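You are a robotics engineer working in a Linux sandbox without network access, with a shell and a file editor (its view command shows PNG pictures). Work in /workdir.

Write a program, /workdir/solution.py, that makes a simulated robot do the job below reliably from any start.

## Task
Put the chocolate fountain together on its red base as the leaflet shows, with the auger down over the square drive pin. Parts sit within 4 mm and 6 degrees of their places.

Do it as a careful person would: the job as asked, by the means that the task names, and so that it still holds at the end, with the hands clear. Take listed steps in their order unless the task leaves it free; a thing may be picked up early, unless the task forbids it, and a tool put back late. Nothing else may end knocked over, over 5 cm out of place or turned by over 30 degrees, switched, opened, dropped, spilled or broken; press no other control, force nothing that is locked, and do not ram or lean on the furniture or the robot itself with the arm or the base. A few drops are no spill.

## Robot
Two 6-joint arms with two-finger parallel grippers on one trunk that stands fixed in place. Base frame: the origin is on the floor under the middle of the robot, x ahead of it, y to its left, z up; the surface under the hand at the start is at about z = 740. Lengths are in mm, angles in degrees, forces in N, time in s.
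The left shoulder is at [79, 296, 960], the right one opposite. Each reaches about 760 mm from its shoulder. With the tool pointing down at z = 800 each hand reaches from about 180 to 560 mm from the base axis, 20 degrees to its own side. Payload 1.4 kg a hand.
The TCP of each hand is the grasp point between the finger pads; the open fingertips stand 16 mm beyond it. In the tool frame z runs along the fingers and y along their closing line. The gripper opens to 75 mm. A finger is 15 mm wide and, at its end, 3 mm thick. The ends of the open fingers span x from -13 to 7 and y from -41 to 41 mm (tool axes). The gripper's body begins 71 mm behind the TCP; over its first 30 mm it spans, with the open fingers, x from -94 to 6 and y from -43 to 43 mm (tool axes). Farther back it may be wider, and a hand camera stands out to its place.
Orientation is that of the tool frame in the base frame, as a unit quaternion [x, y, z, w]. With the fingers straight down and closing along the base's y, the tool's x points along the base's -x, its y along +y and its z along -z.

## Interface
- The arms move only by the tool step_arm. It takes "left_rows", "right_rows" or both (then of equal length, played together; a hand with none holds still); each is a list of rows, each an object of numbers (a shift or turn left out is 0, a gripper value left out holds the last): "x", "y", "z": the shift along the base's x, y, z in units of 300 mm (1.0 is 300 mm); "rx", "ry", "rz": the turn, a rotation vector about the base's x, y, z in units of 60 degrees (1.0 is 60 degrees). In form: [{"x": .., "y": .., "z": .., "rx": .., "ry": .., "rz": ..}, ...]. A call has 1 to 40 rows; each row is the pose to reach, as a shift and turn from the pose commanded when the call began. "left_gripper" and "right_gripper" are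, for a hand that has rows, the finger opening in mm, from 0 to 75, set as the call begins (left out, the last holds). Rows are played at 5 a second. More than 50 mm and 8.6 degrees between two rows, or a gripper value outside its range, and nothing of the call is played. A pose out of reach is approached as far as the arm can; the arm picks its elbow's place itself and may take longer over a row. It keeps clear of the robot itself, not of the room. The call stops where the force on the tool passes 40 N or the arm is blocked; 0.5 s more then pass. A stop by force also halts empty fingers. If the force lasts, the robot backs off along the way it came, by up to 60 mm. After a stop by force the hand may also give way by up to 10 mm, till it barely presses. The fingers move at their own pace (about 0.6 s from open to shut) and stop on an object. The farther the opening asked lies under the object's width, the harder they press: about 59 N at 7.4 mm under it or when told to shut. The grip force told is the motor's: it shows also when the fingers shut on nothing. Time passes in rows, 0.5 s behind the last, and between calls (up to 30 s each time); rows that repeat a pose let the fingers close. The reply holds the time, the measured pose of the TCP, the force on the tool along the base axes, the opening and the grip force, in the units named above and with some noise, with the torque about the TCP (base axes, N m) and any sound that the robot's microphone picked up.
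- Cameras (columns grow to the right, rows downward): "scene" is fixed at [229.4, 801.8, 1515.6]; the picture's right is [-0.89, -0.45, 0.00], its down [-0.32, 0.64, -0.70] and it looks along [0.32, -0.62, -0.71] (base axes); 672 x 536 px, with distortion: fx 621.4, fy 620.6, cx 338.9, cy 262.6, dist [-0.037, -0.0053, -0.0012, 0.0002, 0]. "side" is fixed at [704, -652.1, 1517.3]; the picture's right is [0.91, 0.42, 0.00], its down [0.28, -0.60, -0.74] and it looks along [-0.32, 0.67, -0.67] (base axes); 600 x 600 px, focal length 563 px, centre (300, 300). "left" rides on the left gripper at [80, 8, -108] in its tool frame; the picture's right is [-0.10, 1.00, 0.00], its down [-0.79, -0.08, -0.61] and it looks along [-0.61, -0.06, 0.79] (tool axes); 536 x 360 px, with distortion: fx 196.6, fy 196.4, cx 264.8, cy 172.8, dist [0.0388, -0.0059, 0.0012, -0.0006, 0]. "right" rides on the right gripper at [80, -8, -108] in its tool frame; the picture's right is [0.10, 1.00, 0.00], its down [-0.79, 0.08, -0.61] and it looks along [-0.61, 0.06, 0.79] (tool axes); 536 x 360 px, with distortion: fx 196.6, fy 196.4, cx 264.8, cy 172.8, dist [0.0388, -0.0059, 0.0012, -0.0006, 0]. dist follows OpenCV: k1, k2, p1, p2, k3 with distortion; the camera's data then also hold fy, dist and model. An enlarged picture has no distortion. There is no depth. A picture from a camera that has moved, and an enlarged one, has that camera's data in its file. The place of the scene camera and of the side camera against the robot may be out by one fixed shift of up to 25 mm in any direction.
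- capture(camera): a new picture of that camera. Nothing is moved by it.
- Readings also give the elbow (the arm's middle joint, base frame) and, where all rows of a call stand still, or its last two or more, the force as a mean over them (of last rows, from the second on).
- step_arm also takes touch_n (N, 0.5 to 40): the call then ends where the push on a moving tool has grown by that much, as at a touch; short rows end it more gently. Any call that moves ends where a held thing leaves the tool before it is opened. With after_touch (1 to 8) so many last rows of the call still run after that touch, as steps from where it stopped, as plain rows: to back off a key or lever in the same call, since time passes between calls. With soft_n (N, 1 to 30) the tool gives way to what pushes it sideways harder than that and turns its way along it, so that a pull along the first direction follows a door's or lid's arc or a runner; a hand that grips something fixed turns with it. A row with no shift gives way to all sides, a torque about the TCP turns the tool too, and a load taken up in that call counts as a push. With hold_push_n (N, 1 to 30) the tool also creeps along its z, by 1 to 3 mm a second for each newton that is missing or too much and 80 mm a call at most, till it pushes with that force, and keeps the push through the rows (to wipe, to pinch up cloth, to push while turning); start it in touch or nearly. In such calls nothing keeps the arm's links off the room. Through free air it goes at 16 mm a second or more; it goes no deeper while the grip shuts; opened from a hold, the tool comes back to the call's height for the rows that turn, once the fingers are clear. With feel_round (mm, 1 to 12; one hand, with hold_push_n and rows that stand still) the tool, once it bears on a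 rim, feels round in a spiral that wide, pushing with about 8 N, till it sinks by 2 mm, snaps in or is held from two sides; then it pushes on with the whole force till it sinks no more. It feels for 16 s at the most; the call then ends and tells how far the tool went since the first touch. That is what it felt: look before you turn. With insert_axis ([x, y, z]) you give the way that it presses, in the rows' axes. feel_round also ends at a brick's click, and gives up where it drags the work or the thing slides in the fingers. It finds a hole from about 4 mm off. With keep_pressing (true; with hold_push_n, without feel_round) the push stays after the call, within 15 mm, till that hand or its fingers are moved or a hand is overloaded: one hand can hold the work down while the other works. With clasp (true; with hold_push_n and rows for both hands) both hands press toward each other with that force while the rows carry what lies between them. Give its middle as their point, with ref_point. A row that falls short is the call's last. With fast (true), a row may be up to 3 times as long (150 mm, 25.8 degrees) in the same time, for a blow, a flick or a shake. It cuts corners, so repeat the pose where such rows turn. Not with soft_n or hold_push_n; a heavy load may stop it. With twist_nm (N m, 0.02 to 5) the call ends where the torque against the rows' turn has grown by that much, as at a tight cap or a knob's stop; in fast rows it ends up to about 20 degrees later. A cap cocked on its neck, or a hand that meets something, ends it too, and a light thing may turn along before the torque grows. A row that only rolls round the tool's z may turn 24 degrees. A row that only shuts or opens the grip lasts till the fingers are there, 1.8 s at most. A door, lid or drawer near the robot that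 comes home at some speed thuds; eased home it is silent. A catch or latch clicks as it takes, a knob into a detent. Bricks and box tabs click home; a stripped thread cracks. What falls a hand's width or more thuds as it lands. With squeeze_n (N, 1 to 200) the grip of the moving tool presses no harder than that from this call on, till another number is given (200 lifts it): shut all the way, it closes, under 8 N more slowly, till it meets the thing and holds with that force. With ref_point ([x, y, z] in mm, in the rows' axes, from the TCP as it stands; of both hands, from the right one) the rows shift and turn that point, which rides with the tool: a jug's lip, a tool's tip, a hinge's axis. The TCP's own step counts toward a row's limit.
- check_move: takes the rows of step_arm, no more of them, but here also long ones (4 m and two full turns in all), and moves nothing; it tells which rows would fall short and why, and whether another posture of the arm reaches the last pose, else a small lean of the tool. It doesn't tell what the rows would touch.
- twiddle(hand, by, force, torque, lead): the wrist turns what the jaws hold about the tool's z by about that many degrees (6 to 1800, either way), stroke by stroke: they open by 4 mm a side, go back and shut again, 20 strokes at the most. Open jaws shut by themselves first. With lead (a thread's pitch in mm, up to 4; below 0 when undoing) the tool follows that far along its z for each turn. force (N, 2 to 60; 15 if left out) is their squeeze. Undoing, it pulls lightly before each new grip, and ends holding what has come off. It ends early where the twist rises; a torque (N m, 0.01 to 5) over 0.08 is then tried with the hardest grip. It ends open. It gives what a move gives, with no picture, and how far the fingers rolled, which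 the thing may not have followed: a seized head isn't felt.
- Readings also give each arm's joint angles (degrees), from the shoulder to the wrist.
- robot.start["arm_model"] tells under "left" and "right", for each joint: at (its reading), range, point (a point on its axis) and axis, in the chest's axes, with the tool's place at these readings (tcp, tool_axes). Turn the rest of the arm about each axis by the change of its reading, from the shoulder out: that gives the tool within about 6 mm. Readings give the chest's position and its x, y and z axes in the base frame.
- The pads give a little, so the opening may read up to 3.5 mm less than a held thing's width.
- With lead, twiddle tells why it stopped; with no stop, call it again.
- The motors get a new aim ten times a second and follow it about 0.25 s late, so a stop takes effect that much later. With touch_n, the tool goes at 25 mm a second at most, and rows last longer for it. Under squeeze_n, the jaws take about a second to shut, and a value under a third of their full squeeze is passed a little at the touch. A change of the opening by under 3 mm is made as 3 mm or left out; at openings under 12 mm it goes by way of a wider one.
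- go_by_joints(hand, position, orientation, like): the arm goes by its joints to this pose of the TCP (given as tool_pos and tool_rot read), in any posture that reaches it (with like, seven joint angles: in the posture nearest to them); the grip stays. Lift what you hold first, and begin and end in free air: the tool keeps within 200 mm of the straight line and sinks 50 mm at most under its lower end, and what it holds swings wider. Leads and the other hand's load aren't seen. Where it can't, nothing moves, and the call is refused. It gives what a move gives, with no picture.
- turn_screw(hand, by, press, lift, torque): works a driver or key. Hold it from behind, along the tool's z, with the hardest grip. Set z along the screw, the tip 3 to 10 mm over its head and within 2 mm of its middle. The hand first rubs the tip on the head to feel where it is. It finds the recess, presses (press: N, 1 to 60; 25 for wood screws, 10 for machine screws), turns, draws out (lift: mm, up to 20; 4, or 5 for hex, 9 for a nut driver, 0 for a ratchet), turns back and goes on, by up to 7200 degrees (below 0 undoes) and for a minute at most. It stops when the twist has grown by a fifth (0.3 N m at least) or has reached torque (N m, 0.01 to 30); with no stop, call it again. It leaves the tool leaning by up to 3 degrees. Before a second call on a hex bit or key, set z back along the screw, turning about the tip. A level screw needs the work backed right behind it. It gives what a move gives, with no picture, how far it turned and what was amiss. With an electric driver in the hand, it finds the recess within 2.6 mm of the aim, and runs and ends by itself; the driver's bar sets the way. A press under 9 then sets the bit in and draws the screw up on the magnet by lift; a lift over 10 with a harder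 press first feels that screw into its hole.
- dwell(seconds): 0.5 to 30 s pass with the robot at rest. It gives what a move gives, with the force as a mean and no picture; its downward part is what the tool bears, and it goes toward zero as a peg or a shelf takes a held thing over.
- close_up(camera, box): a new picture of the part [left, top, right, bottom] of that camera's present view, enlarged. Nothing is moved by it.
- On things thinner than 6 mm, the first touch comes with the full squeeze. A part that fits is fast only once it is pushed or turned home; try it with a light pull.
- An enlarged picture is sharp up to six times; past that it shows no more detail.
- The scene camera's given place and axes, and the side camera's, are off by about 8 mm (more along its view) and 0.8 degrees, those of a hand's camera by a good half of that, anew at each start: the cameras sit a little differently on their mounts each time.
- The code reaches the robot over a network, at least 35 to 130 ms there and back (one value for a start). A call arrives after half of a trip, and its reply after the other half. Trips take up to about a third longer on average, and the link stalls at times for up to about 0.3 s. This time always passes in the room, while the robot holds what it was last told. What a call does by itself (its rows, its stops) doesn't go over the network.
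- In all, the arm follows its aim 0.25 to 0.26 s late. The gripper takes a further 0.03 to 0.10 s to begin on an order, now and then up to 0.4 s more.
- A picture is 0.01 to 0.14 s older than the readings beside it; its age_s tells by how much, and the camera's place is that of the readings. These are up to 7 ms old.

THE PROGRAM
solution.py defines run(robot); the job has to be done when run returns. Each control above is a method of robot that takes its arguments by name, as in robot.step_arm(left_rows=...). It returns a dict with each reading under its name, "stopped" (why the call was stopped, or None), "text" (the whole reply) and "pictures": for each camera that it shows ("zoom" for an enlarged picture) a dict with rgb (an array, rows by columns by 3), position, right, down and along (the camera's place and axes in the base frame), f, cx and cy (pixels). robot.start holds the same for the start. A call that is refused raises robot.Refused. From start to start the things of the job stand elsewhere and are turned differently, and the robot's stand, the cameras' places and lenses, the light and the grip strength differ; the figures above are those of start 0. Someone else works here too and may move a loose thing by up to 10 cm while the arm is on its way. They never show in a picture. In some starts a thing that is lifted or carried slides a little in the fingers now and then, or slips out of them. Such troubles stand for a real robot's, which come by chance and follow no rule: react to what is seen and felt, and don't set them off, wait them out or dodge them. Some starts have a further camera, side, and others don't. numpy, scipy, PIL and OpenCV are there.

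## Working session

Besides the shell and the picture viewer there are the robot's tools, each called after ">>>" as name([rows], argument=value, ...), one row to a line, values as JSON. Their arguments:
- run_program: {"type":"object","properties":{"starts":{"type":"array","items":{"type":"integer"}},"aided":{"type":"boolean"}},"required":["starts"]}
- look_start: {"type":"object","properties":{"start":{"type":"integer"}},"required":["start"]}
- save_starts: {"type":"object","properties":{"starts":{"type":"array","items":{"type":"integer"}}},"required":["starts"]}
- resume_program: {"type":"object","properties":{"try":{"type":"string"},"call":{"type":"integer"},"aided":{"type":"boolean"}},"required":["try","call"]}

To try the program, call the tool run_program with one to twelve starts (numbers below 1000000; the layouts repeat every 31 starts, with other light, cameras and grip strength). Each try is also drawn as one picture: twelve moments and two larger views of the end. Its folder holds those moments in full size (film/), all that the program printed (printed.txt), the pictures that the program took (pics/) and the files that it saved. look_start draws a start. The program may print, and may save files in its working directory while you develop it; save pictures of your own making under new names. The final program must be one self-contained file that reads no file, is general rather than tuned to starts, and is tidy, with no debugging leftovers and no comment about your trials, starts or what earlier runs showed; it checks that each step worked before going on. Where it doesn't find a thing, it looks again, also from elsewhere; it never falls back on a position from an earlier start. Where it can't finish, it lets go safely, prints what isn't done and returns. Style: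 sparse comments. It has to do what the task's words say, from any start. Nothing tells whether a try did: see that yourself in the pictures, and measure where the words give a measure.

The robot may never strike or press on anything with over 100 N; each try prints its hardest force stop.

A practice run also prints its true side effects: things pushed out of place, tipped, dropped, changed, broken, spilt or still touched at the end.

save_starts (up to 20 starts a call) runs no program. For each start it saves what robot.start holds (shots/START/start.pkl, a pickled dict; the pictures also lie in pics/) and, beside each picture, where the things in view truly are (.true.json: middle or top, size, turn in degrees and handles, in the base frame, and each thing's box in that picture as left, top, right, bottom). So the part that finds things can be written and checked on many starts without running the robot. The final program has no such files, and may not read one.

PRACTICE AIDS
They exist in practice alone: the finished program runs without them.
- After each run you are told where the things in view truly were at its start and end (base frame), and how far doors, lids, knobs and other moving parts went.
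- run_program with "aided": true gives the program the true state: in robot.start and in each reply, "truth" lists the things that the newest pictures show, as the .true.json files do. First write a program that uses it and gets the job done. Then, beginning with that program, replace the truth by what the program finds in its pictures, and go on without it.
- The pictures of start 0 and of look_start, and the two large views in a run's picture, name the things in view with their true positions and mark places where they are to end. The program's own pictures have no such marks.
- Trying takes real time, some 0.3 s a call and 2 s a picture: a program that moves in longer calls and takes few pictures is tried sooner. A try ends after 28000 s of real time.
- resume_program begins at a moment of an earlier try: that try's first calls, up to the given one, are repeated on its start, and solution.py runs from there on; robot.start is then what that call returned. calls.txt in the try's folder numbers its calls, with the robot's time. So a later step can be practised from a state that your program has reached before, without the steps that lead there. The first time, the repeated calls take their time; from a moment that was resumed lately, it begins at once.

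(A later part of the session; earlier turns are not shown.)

```bash
cd /workdir; cat dev/p7_job.py; cat dev/debug.py
```

```text
# ---------------------------------------------------------------- the job

PATIENCE = 36
AWKWARD = -4.5
TWIST = 15 * DEG


class Builder(Arms):
    def __init__(self, robot):
        super().__init__(robot)
        self.built, self.homes, self.spin = [], {}, 0.0
        self.fingers_seen, self.calibrated = set(), []
        self.moves, self.insertions, self.corrections, self.setbacks = Counter(), Counter(), Counter(), Counter()

    def todo(self):
        return [name for name in PARTS if name not in self.built]

    # ---- finding things

    def viewpoints(self):
        """Yields cameras, and moves the arms on to new places in between."""
        def hand_views(points, skip):
            for point in points:
                for hand in sorted(HANDS, key=lambda h: length(MOUNT[h] - point) + 500 * bool(self.held[h])):
                    self.park(other_hand(hand))
                    if self.view_from(hand, np.r_[point[:2], TABLE_Z], 340, 50, skip=skip):
                        yield hand
                        break

        def fixed_views(*parked):
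            for hand in HANDS:
                self.park(hand, *parked)
            yield from self.fixed

        def last_places():
            return [self.last_seen[name] for name in self.lost() if self.last_seen.get(name) is not None]

        grid = np.array(box((450, 620, 330), (200, -50, 450, -250), [TABLE_Z]))
        yield from self.fixed + self.calibrated
        yield from fixed_views(*PARKED)
        yield from hand_views(last_places(), 0)
        yield from fixed_views(20, 270)
        yield from fixed_views(75, 240)
        yield from hand_views(grid, 0)
        yield from hand_views(last_places() + list(grid[:4]), 8)

    def comb(self, camera):
        """Searches what one camera shows for all lost things."""
        self.take_in(self.robot.dwell(seconds=0.5))
        view = self.snap(camera)
        self.study(camera, view)
        for name in self.lost():
            last = self.last_seen.get(name)
            if name in self.todo()[:1] and 'base' in self.known and last is not None and self.root(name) == name \
                    and length((last - self.place('base'))[:2]) < 25:
                support = PARTS[name].support
                self.find_on(camera, name, support, inverse(self.pose(support)) @ self.seat(name, 3),
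                             doubt((1.2, 1.2, 6), (3, 3, 0)))
            if name in self.known or self.root(name) != name:
                continue
            if name == 'peg block' and 'auger' in self.lost() and 'auger' not in self.built:
                self.belief.put('auger', name, *ON_PEG)
            if name != 'auger':
                self.find(camera, view, name)
            elif 'peg block' in self.known:
                self.find_on(camera, name, 'peg block', *ON_PEG)

    def hunt(self):
        """Looks for all lost things. Those that are only obstacles are given up after a while."""
        for count, camera in enumerate(self.viewpoints()):
            self.comb(camera)
            self.recheck()
            spare = {'leaflet', 'peg block'} if 'auger' in self.known else {'leaflet'}
            if count > 8 and spare.issuperset(self.lost()):
                self.wanted = [name for name in self.wanted if name in self.known]
            if not self.lost():
                return
        raise Trouble('not found: ' + ', '.join(self.lost()), PATIENCE / 2)

    def recheck(self):
        """Looks closely at each thing that was missed; if no camera shows it, it is lost."""
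        for name in sorted(self.missed & self.known):
            self.look(*[(camera, sorted(self.family(name) & self.known)) for camera in self.fixed + self.calibrated])
            if name in self.missed:
                print(f'The {name} is no longer where it was.')
                self.lose(name)

    def calibrate(self, hand):
        """Learns the arm's errors from the things that its camera sees."""
        self.park(other_hand(hand))
        marks = sorted(('base', 'bowl', 'large tier', 'small tier'),
                       key=lambda name: abs(self.place(name)[1] - 100 - 100 * SIDE[hand]))
        for skip, name in itertools.product((0, 6), marks):
            if self.view_from(hand, self.place(name) + 40 * UP, 330, 45, 60, skip):
                if hand not in self.fingers_seen and self.calibrate_fingers(hand):
                    self.fingers_seen.add(hand)
                before = copy.deepcopy((self.belief, self.missed, self.unspun))
                if len(self.look((hand, ()))) > max(1, len(self.missed)):
                    self.calibrated.append(hand)
                    return
                self.belief, self.missed, self.unspun = before
        raise Trouble(f'the {hand} camera shows nothing that is known', PATIENCE / 3)

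    def take_stock(self):
        if not self.known:
            for hand in HANDS:
                if hand not in self.fingers_seen and self.calibrate_fingers(hand):
                    self.fingers_seen.add(hand)
                self.park(hand)
        else:
            self.look(*[(camera, ()) for camera in self.fixed])
        self.recheck()
        for hand in HANDS[::-1]:
            if self.lost():
                self.hunt()
                self.look(*[(camera, ()) for camera in self.fixed])
                DBG.state(self, 'found')  #D
            if hand not in self.calibrated:
                self.calibrate(hand)
                self.recheck()
                DBG.state(self, 'calibrated')  #D
        if self.lost():
            self.hunt()
        for name in PARTS:
            self.homes.setdefault(name, self.place(name)[:2])

    def read_pin(self):
        """Finds how the square drive pin is turned."""
        self.belief.put('pin', 'base', np.eye(4), doubt(0.1, 0))
        for skip, hand in itertools.product((0, 4, 10), sorted(HANDS, key=lambda h: bool(self.held[h]))):
            self.park(other_hand(hand))
            if self.view_from(hand, self.place('base') + 100 * UP, 190, 40, 30, skip):
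                if not self.look((hand, ())) & self.family('base'):
                    self.missed.add('base')
                    raise Trouble('the base is not seen')
                self.known.add('pin')
                self.unspun.add('pin')
                if 'pin' in self.look((hand, ['pin'])):
                    DBG.state(self, 'pin')  #D
                    return
                self.known.discard('pin')
        raise Trouble('the drive pin is not seen', PATIENCE / 3)

    # ---- taking and leaving parts

    def take(self, name, plan):
        """Grips the part."""
        hand, part = plan.hand, PARTS[name]
        axes = (self.pose(name) @ plan.grip)[:3, :3]

        def goal():
            T = self.pose(name)
            spin = turn_vector(axes @ (T @ plan.grip)[:3, :3].T) @ T[:3, 2]
            return T @ frame(turn(UP * spin)) @ plan.grip

        def fail(what):
            self.grip(hand, WIDE_OPEN)
            self.shift(hand, backed_off(goal(), *plan.standoff), touch_n=20)
            self.missed.add(self.root(name))
            self.lose(name)
            raise Trouble(f'the {name} {what}')

        def sight(strict):
            if name not in self.look((hand, [name])) and (strict or self.root(name) in self.missed):
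                fail('is not where it was')

        self.park(other_hand(hand))
        self.travel(hand, backed_off(goal(), *plan.standoff))
        self.look((hand, ()))
        self.unspun |= {name} & {'auger'}
        sight(True)
        self.shift(hand, moved(goal(), 12 * UP))
        sight(False)
        self.steer(hand, moved(goal(), 5 * UP), within=(1, 2), tries=2)
        self.steer(hand, goal(), within=(1, 1.2), tries=3, touch_n=15)
        sight(False)
        self.steer(hand, goal(), within=(0.8, 0.8), tries=3, touch_n=15)
        DBG.log('grip miss', (inverse(goal()) @ self.pose(hand))[:3, 3].round(1))  #D
        self.grip(hand, 0)
        if not 0.65 * part.width < self.opening[hand] < part.width + 3:
            fail('is not between the fingers')
        T = inverse(self.pose(hand)) @ self.pose(name)
        R = turn(righting(T[:3, 2], unit(T[:3, 2] * [1, 0, 1]))) @ T[:3, :3]
        self.belief.put(name, hand, frame(R, T[:3, 3] * [1, 0, 1]), doubt(1.5, (2, 2, 5 * (name == 'auger'))))
        self.belief.loosen(hand, doubt(1, 0.3))
        self.held[hand] = name
        DBG.inhand(self, hand)  #D

    def pick(self, name, plan):
        self.take(name, plan)
        self.hoist(plan.hand, HOVER)
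        self.check_hold(plan.hand)

    def check_hold(self, hand):
        """Finds how the part lies in the fingers, allowing for ever larger slides."""
        name = self.held[hand]
        for shift in (0.5, 6, 12):
            self.slide(hand, shift, 1.5 * shift)
            if name in self.look((hand, [name])):
                DBG.inhand(self, hand)  #D
                return
            self.shift(hand, moved(self.pose(hand), 2 * UP))
        raise Trouble(f'the {name} is not seen in the {hand} hand', 3)

    def align(self, hand, T):
        self.steer(hand, self.holding(hand, T), self.belief.local(self.held[hand])[:3, 3], (0.5, 3), 4)

    def lower(self, hand, target, until, mouth):
        """Lowers the held part along target(height), with care at the mouth. Gives the height where it ended."""
        def offset():
            height = self.place(self.held[hand])[2] - target(0)[2, 3]
            return height, length((self.place(self.held[hand]) - target(height)[:3, 3])[:2])

        (height, aside), lag, waits = offset(), -4.0, 0
        while height > until - 1 and lag < (3 if height < until + 2 else 7):
            step = np.clip((height - (max(mouth, until) if height > mouth - 4 else until)) / 2.5, 2.5, 12)
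            if aside > 0.8 and 0.5 < height - mouth < 6 and waits < 4:
                step, waits = 0, waits + 1
            aimed = height - step
            stopped = self.nudge(hand, self.holding(hand, target(aimed)))
            height, aside = offset()
            lag = 0.8 * lag + height - aimed
            DBG.offset(self, self.held[hand], target(0), f'lag {lag:.1f}')  #D
            if stopped or self.rest[hand][2] - self.stretch(hand)[2] > 20:
                break
        return height

    def let_go(self, hand, parent, pose, spread):
        name, self.held[hand] = self.held[hand], None
        self.belief.put(name, parent, inverse(self.pose(parent)) @ pose, spread)
        self.grip(hand, self.opening[hand] + 10)
        self.grip(hand, WIDE_OPEN)
        self.shift(hand, backed_off(self.pose(hand), *WAYS_IN[1]))

    def set_down(self, hand):
        """Stands the held part on the table where it is best fitted from, or the auger on its peg."""
        name = self.held[hand]
        pegged = name == 'auger' and 'peg block' in self.known
        spots = [((self.pose('peg block') @ ON_PEG[0])[:3, 3], 0)] if pegged else self.spots(name)
        space = self.space(hand, False)
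        scores = np.array([seat_scores(space, spot, HOVER, self.holding(hand, frame(about_z(SPINS), spot))) + onward
                           for spot, onward in spots])
        if not np.isfinite(scores).any():
            raise Trouble(f'no place to put the {name} down', 4)
        i, j = np.unravel_index(scores.argmax(), scores.shape)
        DBG.log('set down', name, spots[i], round(scores.max(), 1))  #D

        def target(height):
            foot = (self.pose('peg block') @ ON_PEG[0])[:3, 3] if pegged else spots[i][0]
            return frame(about_z(SPINS[j]), foot + height * UP)

        self.park(other_hand(hand))
        self.travel(hand, self.holding(hand, target(HOVER + 20 * pegged)))
        self.check_hold(hand)
        self.look((hand, ()), *[(camera, [name]) for camera in self.fixed])
        if self.missed & self.known:
            raise Trouble('something has been moved')
        self.align(hand, target(12 + 18 * pegged))
        height = self.lower(hand, target, -3, 18 if pegged else -10)
        self.press(hand, -1)
        if height > 5:
            raise Trouble(f'the {name} does not reach the table')
        rest = frame(target(0)[:3, :3], [*self.place(name)[:2], target(0)[2, 3]])
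        self.let_go(hand, 'peg block' if pegged else None, rest, on_table(name, 2, 10))
        if name not in self.look((hand, [name])):
            self.lose(name)

    def spots(self, name):
        return free_spots(self.spaces(), self.things(), name, np.array(list(self.homes.values())))

    def make_way(self):
        """Moves a part that would be hard to fit from where it stands. Gives whether there was one."""
        spaces, things, todo = self.spaces(), self.things(), self.todo()
        for name in todo:
            direct = plan_fitting(spaces, things, name).score
            if direct < AWKWARD and name != 'auger' and (self.moves[name] < 2 or np.isinf(direct)):
                plan = plan_relay(spaces, things, name, self.spots(name))
                DBG.log('relay?', name, round(direct, 1), round(plan.score, 1), plan.hand)  #D
                if plan.score > max(direct + 1.5, -25 if name == todo[0] else AWKWARD):
                    self.pick(name, plan)
                    self.moves[name] += 1
                    self.set_down(plan.hand)
                    return True
        return False

    # ---- fitting parts

    def seat(self, name, height=0.0):
        """The part's pose that high over its seat. The way leads through the top of its support, which may lean."""
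        part, base = PARTS[name], self.pose('pin' if name == 'auger' else 'base')
        top = carry(self.pose(part.support), getattr(SOLIDS[part.support], 'height', 0) * UP[None])[0]
        lean = (top - base[:3, 3]) * [1, 1, 0] * np.clip(height / (part.mouth - part.seat), 0, 1)
        return moved(base @ frame(about_z(self.spin)), lean + UP * (part.seat + height))

    def height(self, name):
        return self.place(name)[2] - self.place('base')[2] - PARTS[name].seat

    def misfit(self, name):
        """How far the part is from its place; under 1 is good."""
        axis = carry(self.pose(name), np.outer([0, min(SOLIDS[name].height, 90)], UP)) - self.place('base')
        return max(length(axis[:, :2]).max() / 2.7, abs(self.height(name)) / 2, self.lean(name) / (2.5 * DEG))

    def lean(self, name):
        return length(self.pose(name)[:2, 2])

    def survey_top(self, hand, name):
        """Looks at the part and the fountain's top with all cameras. Gives what was seen."""
        top = [name] + (self.built or ['base'])[-2:]
        for tube in set(self.built) & {'long tube', 'short tube', 'auger'}:
            self.belief.loosen(tube, doubt(0, (0.4, 0.4, 0)))
        seen = self.look((hand, [name]), *[(camera, top) for camera in self.lens if camera != hand])
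        DBG.offset(self, name, self.seat(name), f'misfit {self.misfit(name):.2f}')  #D
        if not seen & (self.family('base') - {name}):
            self.missed.add('base')
            raise Trouble('the fountain is not seen')
        return seen

    def watch(self, hand):
        self.slide(hand, 0.7, 1)
        if self.held[hand] not in self.survey_top(hand, self.held[hand]):
            self.check_hold(hand)

    def post_observer(self, hand):
        """Brings the other hand's camera to bear on the fountain's top, clear of where this hand will go."""
        name, other = self.held[hand], other_hand(hand)
        home = self.holding(hand, self.seat(name))
        busy = self.space(hand).balls(np.array([home, backed_off(home, *WAYS_IN[1])])).reshape(-1, 4)
        point = self.place('base') + UP * (PARTS[name].over - 10)
        if self.view_from(other, point, 280, 20, 35, 3 * (self.insertions[name] - 1), busy):
            self.look((other, ()))

    def choose_spin(self, hand):
        """Settles from which side the held part is fitted. Gives whether there is one."""
        name = self.held[hand]
        part, spins = PARTS[name], SPINS[::18] if name == 'auger' else SPINS
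        self.spin = 0.0
        seats = self.seat(name) @ frame(about_z(spins))
        scores = seat_scores(self.space(hand, False), seats[0, :3, 3], part.over - part.seat + HOVER,
                             self.holding(hand, seats))
        self.spin = spins[scores.argmax()]
        DBG.log('spin score', round(scores.max(), 1))  #D
        return np.isfinite(scores.max())

    def wiggle(self, hand):
        """Circles a part that has stuck under a light push, and twists the auger. Gives whether it sank."""
        name = self.held[hand]
        self.press(hand, 7)
        start = self.height(name)
        for radius in (1.5, 2.5, 3.5, 5):
            now, foot = self.pose(hand), self.place(name)
            twists = 3 * radius * DEG * np.sin(np.arange(13) * np.pi / 6) * (name == 'auger')
            path = frame(about_z(twists), foot + np.vstack([ring(radius, 0, 12), ORIGIN]))
            self.play(hand, path @ moved(now, -foot), touch_n=15)
            DBG.offset(self, name, self.seat(name), 'wiggle')  #D
            if self.height(name) < start - 2:
                return True
        return False

    def work_down(self, hand, until):
        """Lowers the held part onto the fountain until it is that high over its seat."""
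        name = self.held[hand]
        for _ in range(4):
            height = self.lower(hand, lambda h: self.seat(name, h), until, PARTS[name].mouth - PARTS[name].seat)
            if until and height < until + 4:
                return
            self.press(hand, -1)
            self.watch(hand)
            if self.height(name) < until + 2:
                return
            if self.height(name) < height + 1.5 and not self.wiggle(hand):
                break
        if name == 'auger':
            self.known.discard('pin')
        raise Trouble(f'the {name} does not go down')

    def install(self, hand):
        name = self.held[hand]
        over, mouth = PARTS[name].over - PARTS[name].seat, PARTS[name].mouth - PARTS[name].seat
        self.insertions[name] += 1
        self.park(other_hand(hand))
        self.travel(hand, self.holding(hand, self.seat(name, over + HOVER)))
        self.post_observer(hand)
        self.watch(hand)
        self.align(hand, self.seat(name, over + 13))
        self.watch(hand)
        self.align(hand, self.seat(name, over + 11))
        if over > mouth + 15:
            self.work_down(hand, mouth + 12)
            self.watch(hand)
        self.work_down(hand, 0)
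        self.settle(hand)

    def settle(self, hand):
        """Stands the seated part upright, lets go of it and checks it."""
        name = self.held[hand]
        for _ in range(3):
            if self.misfit(name) < 0.7:
                break
            for depth in (2, 1, 1):
                self.nudge(hand, self.holding(hand, self.seat(name, min(self.height(name), 0) - depth)))
            self.press(hand, -1)
            self.watch(hand)
        if self.height(name) > 2.5:
            raise Trouble(f'the {name} does not go home')
        self.let_go(hand, PARTS[name].support, self.pose(name), doubt((0.8, 0.8, 1.2), (1.5, 1.5, 3 * (name == 'auger'))))
        self.inspect(hand, name)

    def inspect(self, hand, name):
        """Counts a part that was left on the fountain as built if it sits well."""
        if name not in self.survey_top(hand, name):
            self.belief.loosen(name, doubt((2, 2, 6), (4, 4, 0)))
            self.unspun |= {name} & {'auger'}
            if self.view_from(hand, self.place(name) + 20 * UP, 220, 35, 30):
                self.look((hand, ()))
            if name not in self.survey_top(hand, name):
                self.lose(name)
                raise Trouble(f'the {name} is not on the fountain')
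        rocks = name == 'short tube' and self.lean(name) > 0.9 * DEG and self.corrections[name] < 3
        if self.misfit(name) < 1 + 0.25 * min(self.corrections[name], 3) and not rocks:
            self.built.append(name)
            DBG.state(self, name)  #D

    def correct(self, name):
        """Grips a part that sits badly and sets it right. The short tube, which bears the top, is turned to stand firm."""
        options, plans = grips(name, SPINS, PARTS[name].tilts[1] * DEG), []
        for space in self.spaces():
            scores = seat_scores(space.without(name), self.place(name), HOVER, self.pose(name) @ options)
            plans.append(Plan(scores.max(), space.hand, options[scores.argmax()], WAYS_IN[1]))
        plan = max(plans, key=lambda p: p.score)
        if np.isinf(plan.score):
            raise Trouble(f'no grip on the {name}', 4)
        self.corrections[name] += 1
        self.take(name, plan)
        self.spin = 0.0
        self.spin = turn_vector(self.seat(name)[:3, :3].T @ self.pose(name)[:3, :3])[2]
        self.post_observer(plan.hand)
        self.watch(plan.hand)
        if name == 'short tube':
            self.hoist(plan.hand, 28)
            self.spin = max(self.spin - TWIST, self.spin + TWIST, key=lambda spin: self.space(plan.hand).posture(
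                self.holding(plan.hand, frame(about_z(spin), self.place(name)))).slack)
            self.align(plan.hand, self.seat(name, 26))
            self.watch(plan.hand)
        if self.height(name) > 2:
            self.work_down(plan.hand, 0)
        self.settle(plan.hand)

    # ---- the whole

    def advance(self):
        """Does the next step of the job."""
        self.take_stock()
        name, hand = self.todo()[0], next((hand for hand in HANDS if self.held[hand]), None)
        DBG.log('=====', name, hand)  #D
        if name == 'auger' and 'pin' not in self.known:
            self.read_pin()
        elif hand and self.held[hand] == name and self.choose_spin(hand):
            self.install(hand)
        elif hand:
            self.set_down(hand)
        elif self.root(name) == 'base':
            self.inspect(min(HANDS, key=lambda h: length(self.place(h) - self.place(name))), name)
            if name not in self.built:
                self.correct(name)
        elif not self.make_way():
            plan = plan_fitting(self.spaces(), self.things(), name)
            if np.isinf(plan.score):
                raise Trouble(f'no grip on the {name}', 4)
            DBG.log('plan', round(plan.score, 1), plan.hand, plan.standoff)  #D
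            self.pick(name, plan)

    def attempt(self, step, *arguments):
        """Runs a step. Gives the weight of its trouble, or 0."""
        try:
            step(*arguments)
        except (Trouble, self.robot.Refused, np.linalg.LinAlgError) as trouble:
            print(f'Setback: {trouble}')
            DBG.log('TROUBLE', trouble, '' if isinstance(trouble, Trouble) else traceback.format_exc())  #D
            self.setbacks[str(trouble)] += 1
            return getattr(trouble, 'weight', 1) + self.setbacks[str(trouble)] - 1
        return 0

    def withdraw_both(self):
        for hand in HANDS:
            self.attempt(self.withdraw, hand)

    def build(self):
        patience = PATIENCE
        while self.todo() and patience > 0:
            weight = self.attempt(self.advance)
            patience -= weight + 0.15
            if weight:
                self.withdraw_both()
        for hand in HANDS:
            for _ in range(3):
                if self.held[hand] and self.attempt(self.set_down, hand):
                    self.withdraw_both()
        for hand in HANDS:
            self.attempt(self.park, hand)
        return self.todo()


def run(robot):
    undone = Builder(robot).build()
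    print('Not fitted: ' + ', '.join(undone) if undone else 'The fountain is put together.')


import os, time, traceback, pickle
np.set_printoptions(precision=1, suppress=True, linewidth=200)
TRUE = {'fountain base':'base','fountain bowl':'bowl','long tower tube':'long tube','short tower tube':'short tube','large fountain tier':'large tier','small fountain tier':'small tier','fountain crown':'crown','fountain auger':'auger','peg block':'peg block','fountain leaflet':'leaflet'}
class Debug:
    def start(s, robot):
        s.f = open('log.txt', 'w', buffering=1); s.n = 0; s.fits = []; s.truth = {}; s.calls = 0; os.makedirs('dbg', exist_ok=True); s.t0 = time.process_time()
        s.note(robot.start); s.rec = open('moves.pkl', 'wb'); pickle.dump((0, 'start', {}, {a: b for a, b in robot.start.items() if a != 'pictures'}), s.rec)
        class Spy:
            start, Refused = robot.start, robot.Refused
            def __getattr__(_, k):
                def call(**kw):
                    s.calls += 1
                    r = s.note(getattr(robot, k)(**kw))
                    if 'left_tool_pos' in r: pickle.dump((s.calls, k, kw, {a: b for a, b in r.items() if a != 'pictures'}), s.rec); s.rec.flush()
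                    return r
                return call
        return Spy()
    def note(s, r):
        for t in r.get('truth') or []:
            n = TRUE.get(t['name'], t['name']); old = s.truth.get(n); s.truth[n] = t
            if old and s.f and (np.abs(np.array(old['centre']) - t['centre']).max() > 1.5 or abs(old.get('tilt', 0) - t.get('tilt', 0)) > 1) and n in SHAPES: s.log('   TRUE', n, t['centre'], t['foot_top_z'], 'tilt', t['tilt'], 'yaw', t['yaw'])
        return r
    def log(s, *a): print(f'{s.calls:3d}', *a, file=s.f)
    def keep(s, cell, camera, view, name=None):
        d = {k: v for k, v in cell.__dict__.items() if k not in ('robot', 'lens', 'belief', 'reply', 'plans')}
        v = dict(png=cv2.imencode('.png', view.rgb)[1], f=view.f, cx=view.centre[0] + .5, cy=view.centre[1] + .5, position=view.p, right=view.R[:, 0], down=view.R[:, 1], along=view.R[:, 2])
        pickle.dump(dict(cell=d, belief=cell.belief.__dict__, camera=camera, view=v, name=name, truth=s.truth), open(f'dbg/{s.n:03d}.pkl', 'wb'))
    def fit(s, cell, camera, view, name, fit, share, ok): s.fits.append((name, fit, share, ok))
    def picture(s, cell, camera, view):
        im = np.ascontiguousarray(view.rgb[:, :, ::-1]).copy(); scr = cell.screens(camera)
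        for name, f, share, ok in s.fits:
            P, _ = outline(view, SHAPES[name], f.R, f.t, [x for o in scr if o != name for x in scr[o]], 6)
            for u in view.pixels(P @ f.R.T + f.t).round().astype(int): im[u[1], u[0]:u[0] + 2] = (0, 255, 255) if ok else (255, 0, 255)
        if camera in HANDS: im = im[::-1, ::-1]
        cv2.imwrite(f'dbg/{s.n:03d}.jpg', im, [cv2.IMWRITE_JPEG_QUALITY, 88])
        s.log(f'pic {s.n} {camera} x{view.f / cell.lens[camera].f:.1f}', ' '.join(f"{'' if ok else '!'}{''.join(w[:2] for w in n.split())}{f.support * 100:.0f}/{share * 100:.0f}/s{f.strain:.0f}n{f.news:.0f}" for n, f, share, ok in s.fits))
        s.n += 1; s.fits = []
    def move(s, cell, hand, start, poses, options, r):
        e = cell.read[hand][:3, 3] - poses[-1][:3, 3]; a = turn_vector(cell.read[hand][:3, :3] @ poses[-1][:3, :3].T) / DEG
        s.log(f' mv {hand[0]} {len(poses)}r', poses[-1][:3, 3] - start[:3, 3], 'err', e, a, 'F', np.array(r[hand + '_ft_force']).round().astype(int), 'st', cell.stretch(hand)[:3] + poses[-1][:3, 3] - start[:3, 3], 'op', r[hand + '_opening'], *(['STOP', r['stopped']] if r['stopped'] else []), *[w for w in r['text'].split('\n') if 'sound' in w.lower() or 'heard' in w.lower()])
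    def route(s, cell, hand, route):
        g, k = cell.space(hand).check(route, cell.load(hand)); s.log(f' route {hand[0]} {len(route)} gap {g.min():.0f} slack {k.min():.0f}')
    def state(s, cell, what):
        o = []
        for n in sorted(cell.known):
            T = cell.pose(n); t = s.truth.get(n)
            o.append(f"{n} {T[:3, 3].round().astype(int) if not t else np.r_[(T[:3, :3] @ SHAPES[n].middle + T[:3, 3])[:2] - t['centre'][:2], T[2, 3] - t['foot_top_z'][0]]}" + (f" yaw {np.arctan2(T[1, 0], T[0, 0]) / DEG:.1f}" if SHAPES[n].period else ''))
        s.log('STATE', what, f'cpu {time.process_time() - s.t0:.0f}', '; '.join(o), '| err', *[np.r_[cell.place(h) - cell.read[h][:3, 3], turn_vector(cell.error(h)[:3, :3]) / DEG] for h in HANDS])
    def inhand(s, cell, hand):
        n = cell.held[hand]; T = cell.belief.local(n); s.log('inhand', T[:3, 3], 'tilt', np.round([np.arctan2(-T[0, 2], -T[2, 2]) / DEG, np.arcsin(T[1, 2]) / DEG], 1), 'spin', round(np.arctan2(T[1, 0], T[1, 1]) / DEG, 1))
    def offset(s, cell, name, seat, more=''):
        T = cell.pose(name); S = cell.belief.expect('base', name, ORIGIN)[1]
        s.log('  off', T[:3, 3] - seat[:3, 3], 'rot', turn_vector(T[:3, :3] @ seat[:3, :3].T) / DEG, 'sd', np.round(np.sqrt(np.diag(S))[:3], 2).tolist(), more)
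DBG = Debug()
_run = run
def run(robot):
    spy = DBG.start(robot)
    try: _run(spy)
    except Exception:
        DBG.log(traceback.format_exc()); print(traceback.format_exc()[-600:])
    DBG.log('END cpu', round(time.process_time() - DBG.t0))
```

```bash
cd /workdir; cat dev/x_drop.py; cat dev/t_lie.py; cat dev/z3.py; cat dev/z4.py; cat dev/rp.py; cat dev/t_plan.py; cat dev/ed.py; cat dev/dv.py; ls runs runs/013 runs/013/* | head -60; du -sh runs
```

```text
def experiment(self):
    rng = np.random.default_rng(int(self.read['left'][0, 3] * 10))
    for _ in range(8):
        if not self.built and self.attempt(self.advance): self.withdraw_both()
    def one(name):
        self.look(*[(c, ()) for c in self.fixed])
        plan = plan_fitting(self.spaces(), self.things(), name)
        if np.isinf(plan.score): return
        self.pick(name, plan); hand = plan.hand
        top = self.place('base') + UP * PARTS[name].seat; rise = PARTS[name].over - PARTS[name].seat + HOVER
        scores = seat_scores(self.space(hand, False), top, rise, self.holding(hand, frame(about_z(SPINS), top)))
        route = plan_route(self.space(hand), self.pose(hand), self.holding(hand, frame(about_z(SPINS[scores.argmax()]), top + rise * UP)), self.load(hand), 22)
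        row = rng.integers(1, min(7, len(route) - 1)) if rng.random() < 0.6 else rng.integers(1, len(route) - 1)
        self.held[hand] = None; at = route[row] @ self.belief.local(name); self.lose(name); self.wanted.remove(name)
        self.play(hand, route[:row])
        self.play(hand, route[row:row + 2], **{hand + '_gripper': self.opening[hand] + 8})
        self.grip(hand, 75); self.park(hand)
        out = []
        for wait in (0.5, 6):
            self.robot.dwell(seconds=wait); DBG.truth.pop(name, None)
            for c in self.fixed: v = self.snap(c); DBG.keep(self, c, v); DBG.picture(self, c, v)
            t = DBG.truth.get(name); out.append(t and (t['centre'], t['tilt'], t['yaw']))
        DBG.log('DROP', name, 'row', row, len(route), 'at', (at[:3, 3] - [0, 0, 740]).round(), 'base', self.place('base')[:2].round(), out, 'pic', DBG.n - 1)
    for name in ('small tier', 'large tier', 'crown', 'auger', 'short tube', 'long tube'):
        if self.attempt(one, name): self.withdraw_both()
    return []
Builder.build = experiment
from rp import *
import re,sys,time,ast
LIE={'auger':90,'long tube':86.2,'short tube':90,'crown':74.7}
def resting(name, degrees):
    r, z = SOLIDS[name].line.T; a = degrees * DEG
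    return frame(turn([0, a, 0]), UP * (r * np.sin(a) - z * np.cos(a)).max())
def blank(view,eye,screens,z):
    u,v=np.meshgrid(*[np.arange(1.5,n,4) for n in view.size])
    rays=np.dstack([(np.dstack([u,v])-view.centre)/view.f,1+0*u]).reshape(-1,3)
    pts=rays*((z-eye[2,3])/np.minimum(rays@eye[2,:3],-0.05))[:,None]
    free=cv2.erode(1-hidden(pts,screens).reshape(u.shape).astype(np.float32),np.ones((3,3)))
    for k in (1,2,3,4):
        m=view.responses(k); view.cache[k]=m*cv2.resize(free,m.shape[:0:-1])
step=float(sys.argv[1]); ystep=float(sys.argv[2]); nsp=int(sys.argv[3])
for f in sorted(glob.glob('../runs/013*/log.txt')):
    for l in open(f):
        m=re.search(r'DROP (.*) row .*\] (\[\(.*\)\]) pic (\d+)',l)
        if not m: continue
        name,(c,tilt,yaw),n=m[1],ast.literal_eval(m[2])[1],int(m[3])
        if name not in LIE or not 60<tilt<120 or not 740<c[2]<770 or (len(sys.argv)>4 and name[0] not in sys.argv[4]): continue
        for k in (n-1,n):
            cell,cam,view,_=load(f.replace('log.txt',f'dbg/{k:03d}.pkl')); t0=time.time()
            shape,eye=SHAPES[name],cell.pose(cam+' camera'); rest=resting(name,LIE[name])
            turns=(about_z(np.arange(0,360,ystep)*DEG)[:,None]@rest[:3,:3]@about_z(np.unique(np.arange(nsp)*shape.period/nsp))).reshape(-1,3,3)
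            xs,ys=np.arange(max(170,c[0]-250),c[0]+250,step),np.arange(c[1]-250,c[1]+250,step)
            scr=[s for o,g in cell.screens(cam).items() for s in g]
            off=cell.place('base')[:2]-cell.truth['base']['centre'][:2]
            others=np.array([np.r_[np.array(t['centre'])+np.r_[off,0],SHAPES[o].size] for o,t in cell.truth.items() if o in PARTS and o!=name and o not in cell.known]).reshape(-1,4)
            blank(view,eye,scr+[carry_balls(inverse(eye),others)],TABLE_Z+10); scr=[]
            score,which=scan(view,split(eye),shape,xs,ys,TABLE_Z+rest[2,3],scr,turns)
            pk=np.argwhere((score==cv2.dilate(score,np.ones((11,11))))&(score>0.05))
            F=sorted([(score[i,j],frame(turns[which[i,j]],[xs[i],ys[j],TABLE_Z+rest[2,3]])) for i,j in pk],key=lambda c:-c[0])[:4]
            off=cell.place('base')[:2]-cell.truth['base']['centre'][:2]
            print(f.split('/')[2][9:],name,cam,f'{time.time()-t0:.0f}s','yaw',yaw,' | '.join(f"{s:.2f} d{length((T[:3,:3]@shape.middle+T[:3,3])[:2]-c[:2]-off):.0f} y{np.arctan2(T[1,2],T[0,2])/DEG:.0f}" for s,T in F),flush=True)
from t_plan import *
rng=np.random.default_rng(1); res={}
for it in range(120):
    s=rng.integers(31); T=layout(s); name=list(TOPPLED)[it%4]; corners=np.array([p[:2,3] for n,p in T.items() if n in PARTS])
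    for m in PARTS:
        if m==name: break
        T[m]=frame(t=T['base'][:3,3]+UP*PARTS[m].seat)
    home=T[name][:3,3]; sp0=Space('left',np.eye(4),T).without(name); up=it%5==4 and name!='auger'
    while True:
        p=home+rng.random()*.5*(T['base'][:3,3]-home)+rng.normal(size=3)*50; p[2]=740; yaw=rng.random()*360
        P=frame(turn(UP*yaw*DEG),p)@resting(name,180 if up else TOPPLED[name][0])
        if sp0.gap(carry_balls(P,SOLIDS[name].balls()),False)>0 and p[0]>220: break
    T[name]=P; sp=[Space(h,np.eye(4),T) for h in HANDS]; t0=time.time()
    d=plan_fitting(sp,T,name); r=plan_rescue(sp,name,corners) if d.score<-4.5 else Plan(0)
    best=max(d.score,r.score if r.hand else -np.inf); res.setdefault(name,[]).append(best)
    if best<-12: print(s,name,'UP'*up,p[:2].round(),round(yaw),'dist',round(min(length((p-MOUNT[h])[:2]) for h in HANDS)),'gap',round(float(sp0.gap(carry_balls(P,SOLIDS[name].balls()),False))),round(d.score,1),round(r.score,1),f'{time.time()-t0:.1f}s')
for n,v in res.items(): print(n,np.mean(np.array(v)>-25).round(2),np.percentile(v,[25,50,75]).round(1))
from t_plan import *
import t_plan,re,ast,sys,warnings
warnings.simplefilter('ignore')
rng=np.random.default_rng(1); cases=[]
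while len(cases)<200:
    it=len(cases); s=rng.integers(31); T=layout(s); name=list(TOPPLED)[[0,1,2,1,2,0,1,2,3][it%9]]; corners=np.array([p[:2,3] for n,p in T.items() if n in PARTS])
    for m in PARTS:
        if m==name: break
        T[m]=frame(t=T['base'][:3,3]+UP*PARTS[m].seat)
    home=T[name][:3,3]; sp0=Space('left',np.eye(4),T).without(name)
    while True:
        p=home+rng.random()*.4*(T['base'][:3,3]-home)+rng.normal(size=3)*55; p[2]=740; yaw=rng.random()*360
        P=frame(turn(UP*yaw*DEG),p)@resting(name,TOPPLED[name][0])
        if sp0.gap(carry_balls(P,SOLIDS[name].balls()),False)>0 and p[0]>220: break
    T[name]=P; cases.append((name,T,corners))
def feas(tilts,holds,extra=16,pad=10):
    ok=[]
    for name,T,c in cases:
        best=-np.inf
        for h in HANDS:
            sp=Space(h,np.eye(4),T)
            for height,width,rev in holds(name):
                R=turn([np.pi*rev,0,0])@aim(Grips.SPINS,tilts*DEG)
                best=max(best,grip_scores(sp,name,T[name]@frame(R,height*UP-R@[0,0,pad]),WAYS_DOWN,min(width+extra,75)).max())
        ok.append(best>-25)
    return np.mean(ok)
two=lambda n:[(*TOPPLED[n][1],0),(*TOPPLED[n][2],1)]
four=lambda n:[(*TOPPLED[n][k],r) for k in (1,2) for r in (0,1)]
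print('now',feas(np.arange(50,123,6),two))
print('to 146',feas(np.arange(50,147,6),two))
print('to 146 four',feas(np.arange(50,147,6),four))
print('to 146 four narrow',feas(np.arange(50,147,6),four,10,12))
# offline replay helpers
import glob,pickle,io
exec(''.join(open(f).read() for f in sorted(glob.glob('/workdir/dev/p[0-9]_*.py')))+open('/workdir/dev/debug.py').read())
from mont import mont
class Quiet:
    def __init__(s): s.fits=[]
    def __getattr__(s,k): return lambda *a,**kw: None
    def fit(s,cell,camera,view,name,fit,share,ok): s.fits.append((name,fit,share,ok))
DBG=Quiet()
def load(run,n=None):
    f=run if n is None else glob.glob(f'/workdir/runs/{run}*/dbg/{n:03d}.pkl')[0]
    d=pickle.load(open(f,'rb')); c=Builder.__new__(Builder); c.__dict__=d['cell']; c.belief=Belief(); c.belief.__dict__=d['belief']
    v=View(dict(d['view'],rgb=cv2.imdecode(d['view']['png'],1))); c.truth=d['truth']
    return c,d['camera'],v,d['name']
def draw(im,v,sh,R,t,scr=(),col=(255,255,0),k=1):
    P,_=outline(v,sh,R,t,scr,6/k)
    for u in ((v.pixels(P@R.T+t)+.5)*k-.5).round().astype(int): im[u[1]:u[1]+2,u[0]:u[0]+2]=col
for f in('p1_shapes','p2_vision','p3_robot','p4_belief','p5_plan'): exec(open(f+'.py').read())
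import pickle,json,glob,time,os
NAMES={'fountain base':'base','fountain bowl':'bowl','long tower tube':'long tube','short tower tube':'short tube','large fountain tier':'large tier','small fountain tier':'small tier','fountain crown':'crown','fountain auger':'auger'}
def layout(s):
    T={}
    for f in glob.glob(f'../shots/{s}/pics/*.true.json'):
        for t in json.load(open(f))['things']:
            if t['name'] in NAMES: T[NAMES[t['name']]]=frame(turn(UP*t['yaw']*DEG),t['centre'][:2]+[t['foot_top_z'][0]])
    T['peg block']=moved(T['auger'],-12*UP); return T
import sys
if __name__=='__main__':
  for s in map(int,sys.argv[1:]) if sys.argv[1:] else range(31):
    T=layout(s); t0=time.time(); sp=[Space(h,np.eye(4),T) for h in HANDS]; corners=np.array([p[:2,3] for p in T.values()])
    P={n:plan_fitting(sp,T,n) for n in PARTS}
    print(str(s).ljust(2),' '.join(f'{p.score:5.1f}{(p.hand or "-")[0]}' for p in P.values()),f'{time.time()-t0:.1f}s',flush=True)
    for n,p in P.items():
        if p.score<-5.5 and n!='auger':
            o=[]; U=dict(T); t0=time.time()
            for m in PARTS:
                if m in('bowl','auger','long tube',n):
                    spots=free_spots(sp,U,n,corners); r=plan_relay(sp,U,n,spots); o.append(f'{m}: {r.score:.1f}{(r.hand or "-")[0]} ({len(spots)})')
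                if m==n: break
                U[m]=frame(t=T['base'][:3,3]+UP*PARTS[m].seat)
            print('     ',n,'|'.join(o),f'{time.time()-t0:.0f}s',flush=True)
def sub(f,a,b):
    s=open(f).read(); assert s.count(a)==1,(f,a,s.count(a)); open(f,'w').write(s.replace(a,b))
import sys,glob,cv2
from mont import mont
d=glob.glob(f'/workdir/runs/{sys.argv[1]}*')[0]; ns=[]
for a in sys.argv[2:]:
    ns+=list(range(int(a.split('-')[0]),int(a.split('-')[-1])+1))
ims=[cv2.imread(f'{d}/dbg/{n:03d}.jpg') for n in ns]
mont(ims,ns,cols=2 if len(ns)<5 else 3 if len(ns)<10 else 4,size=(600,480) if len(ns)<5 else (500,400) if len(ns)<10 else (375,300),rgb=False)
runs:
010_start11
010_start13
010_start19
010_start27
010_start4
010_start8
011_start0
011_start10
011_start12
011_start13
011_start15
011_start19
011_start21
011_start27
011_start3
011_start6
011_start7
011_start8
012_start1
012_start11
012_start14
012_start16
012_start17
012_start18
012_start2
012_start3
012_start4
012_start5
012_start7
012_start9
013_start11
013_start2
013_start20
013_start22
013_start23
013_start24
013_start26
013_start29
013_start30
013_start9
5.1G	runsls: cannot access 'runs/013': No such file or directory
ls: cannot access 'runs/013/*': No such file or directory
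```

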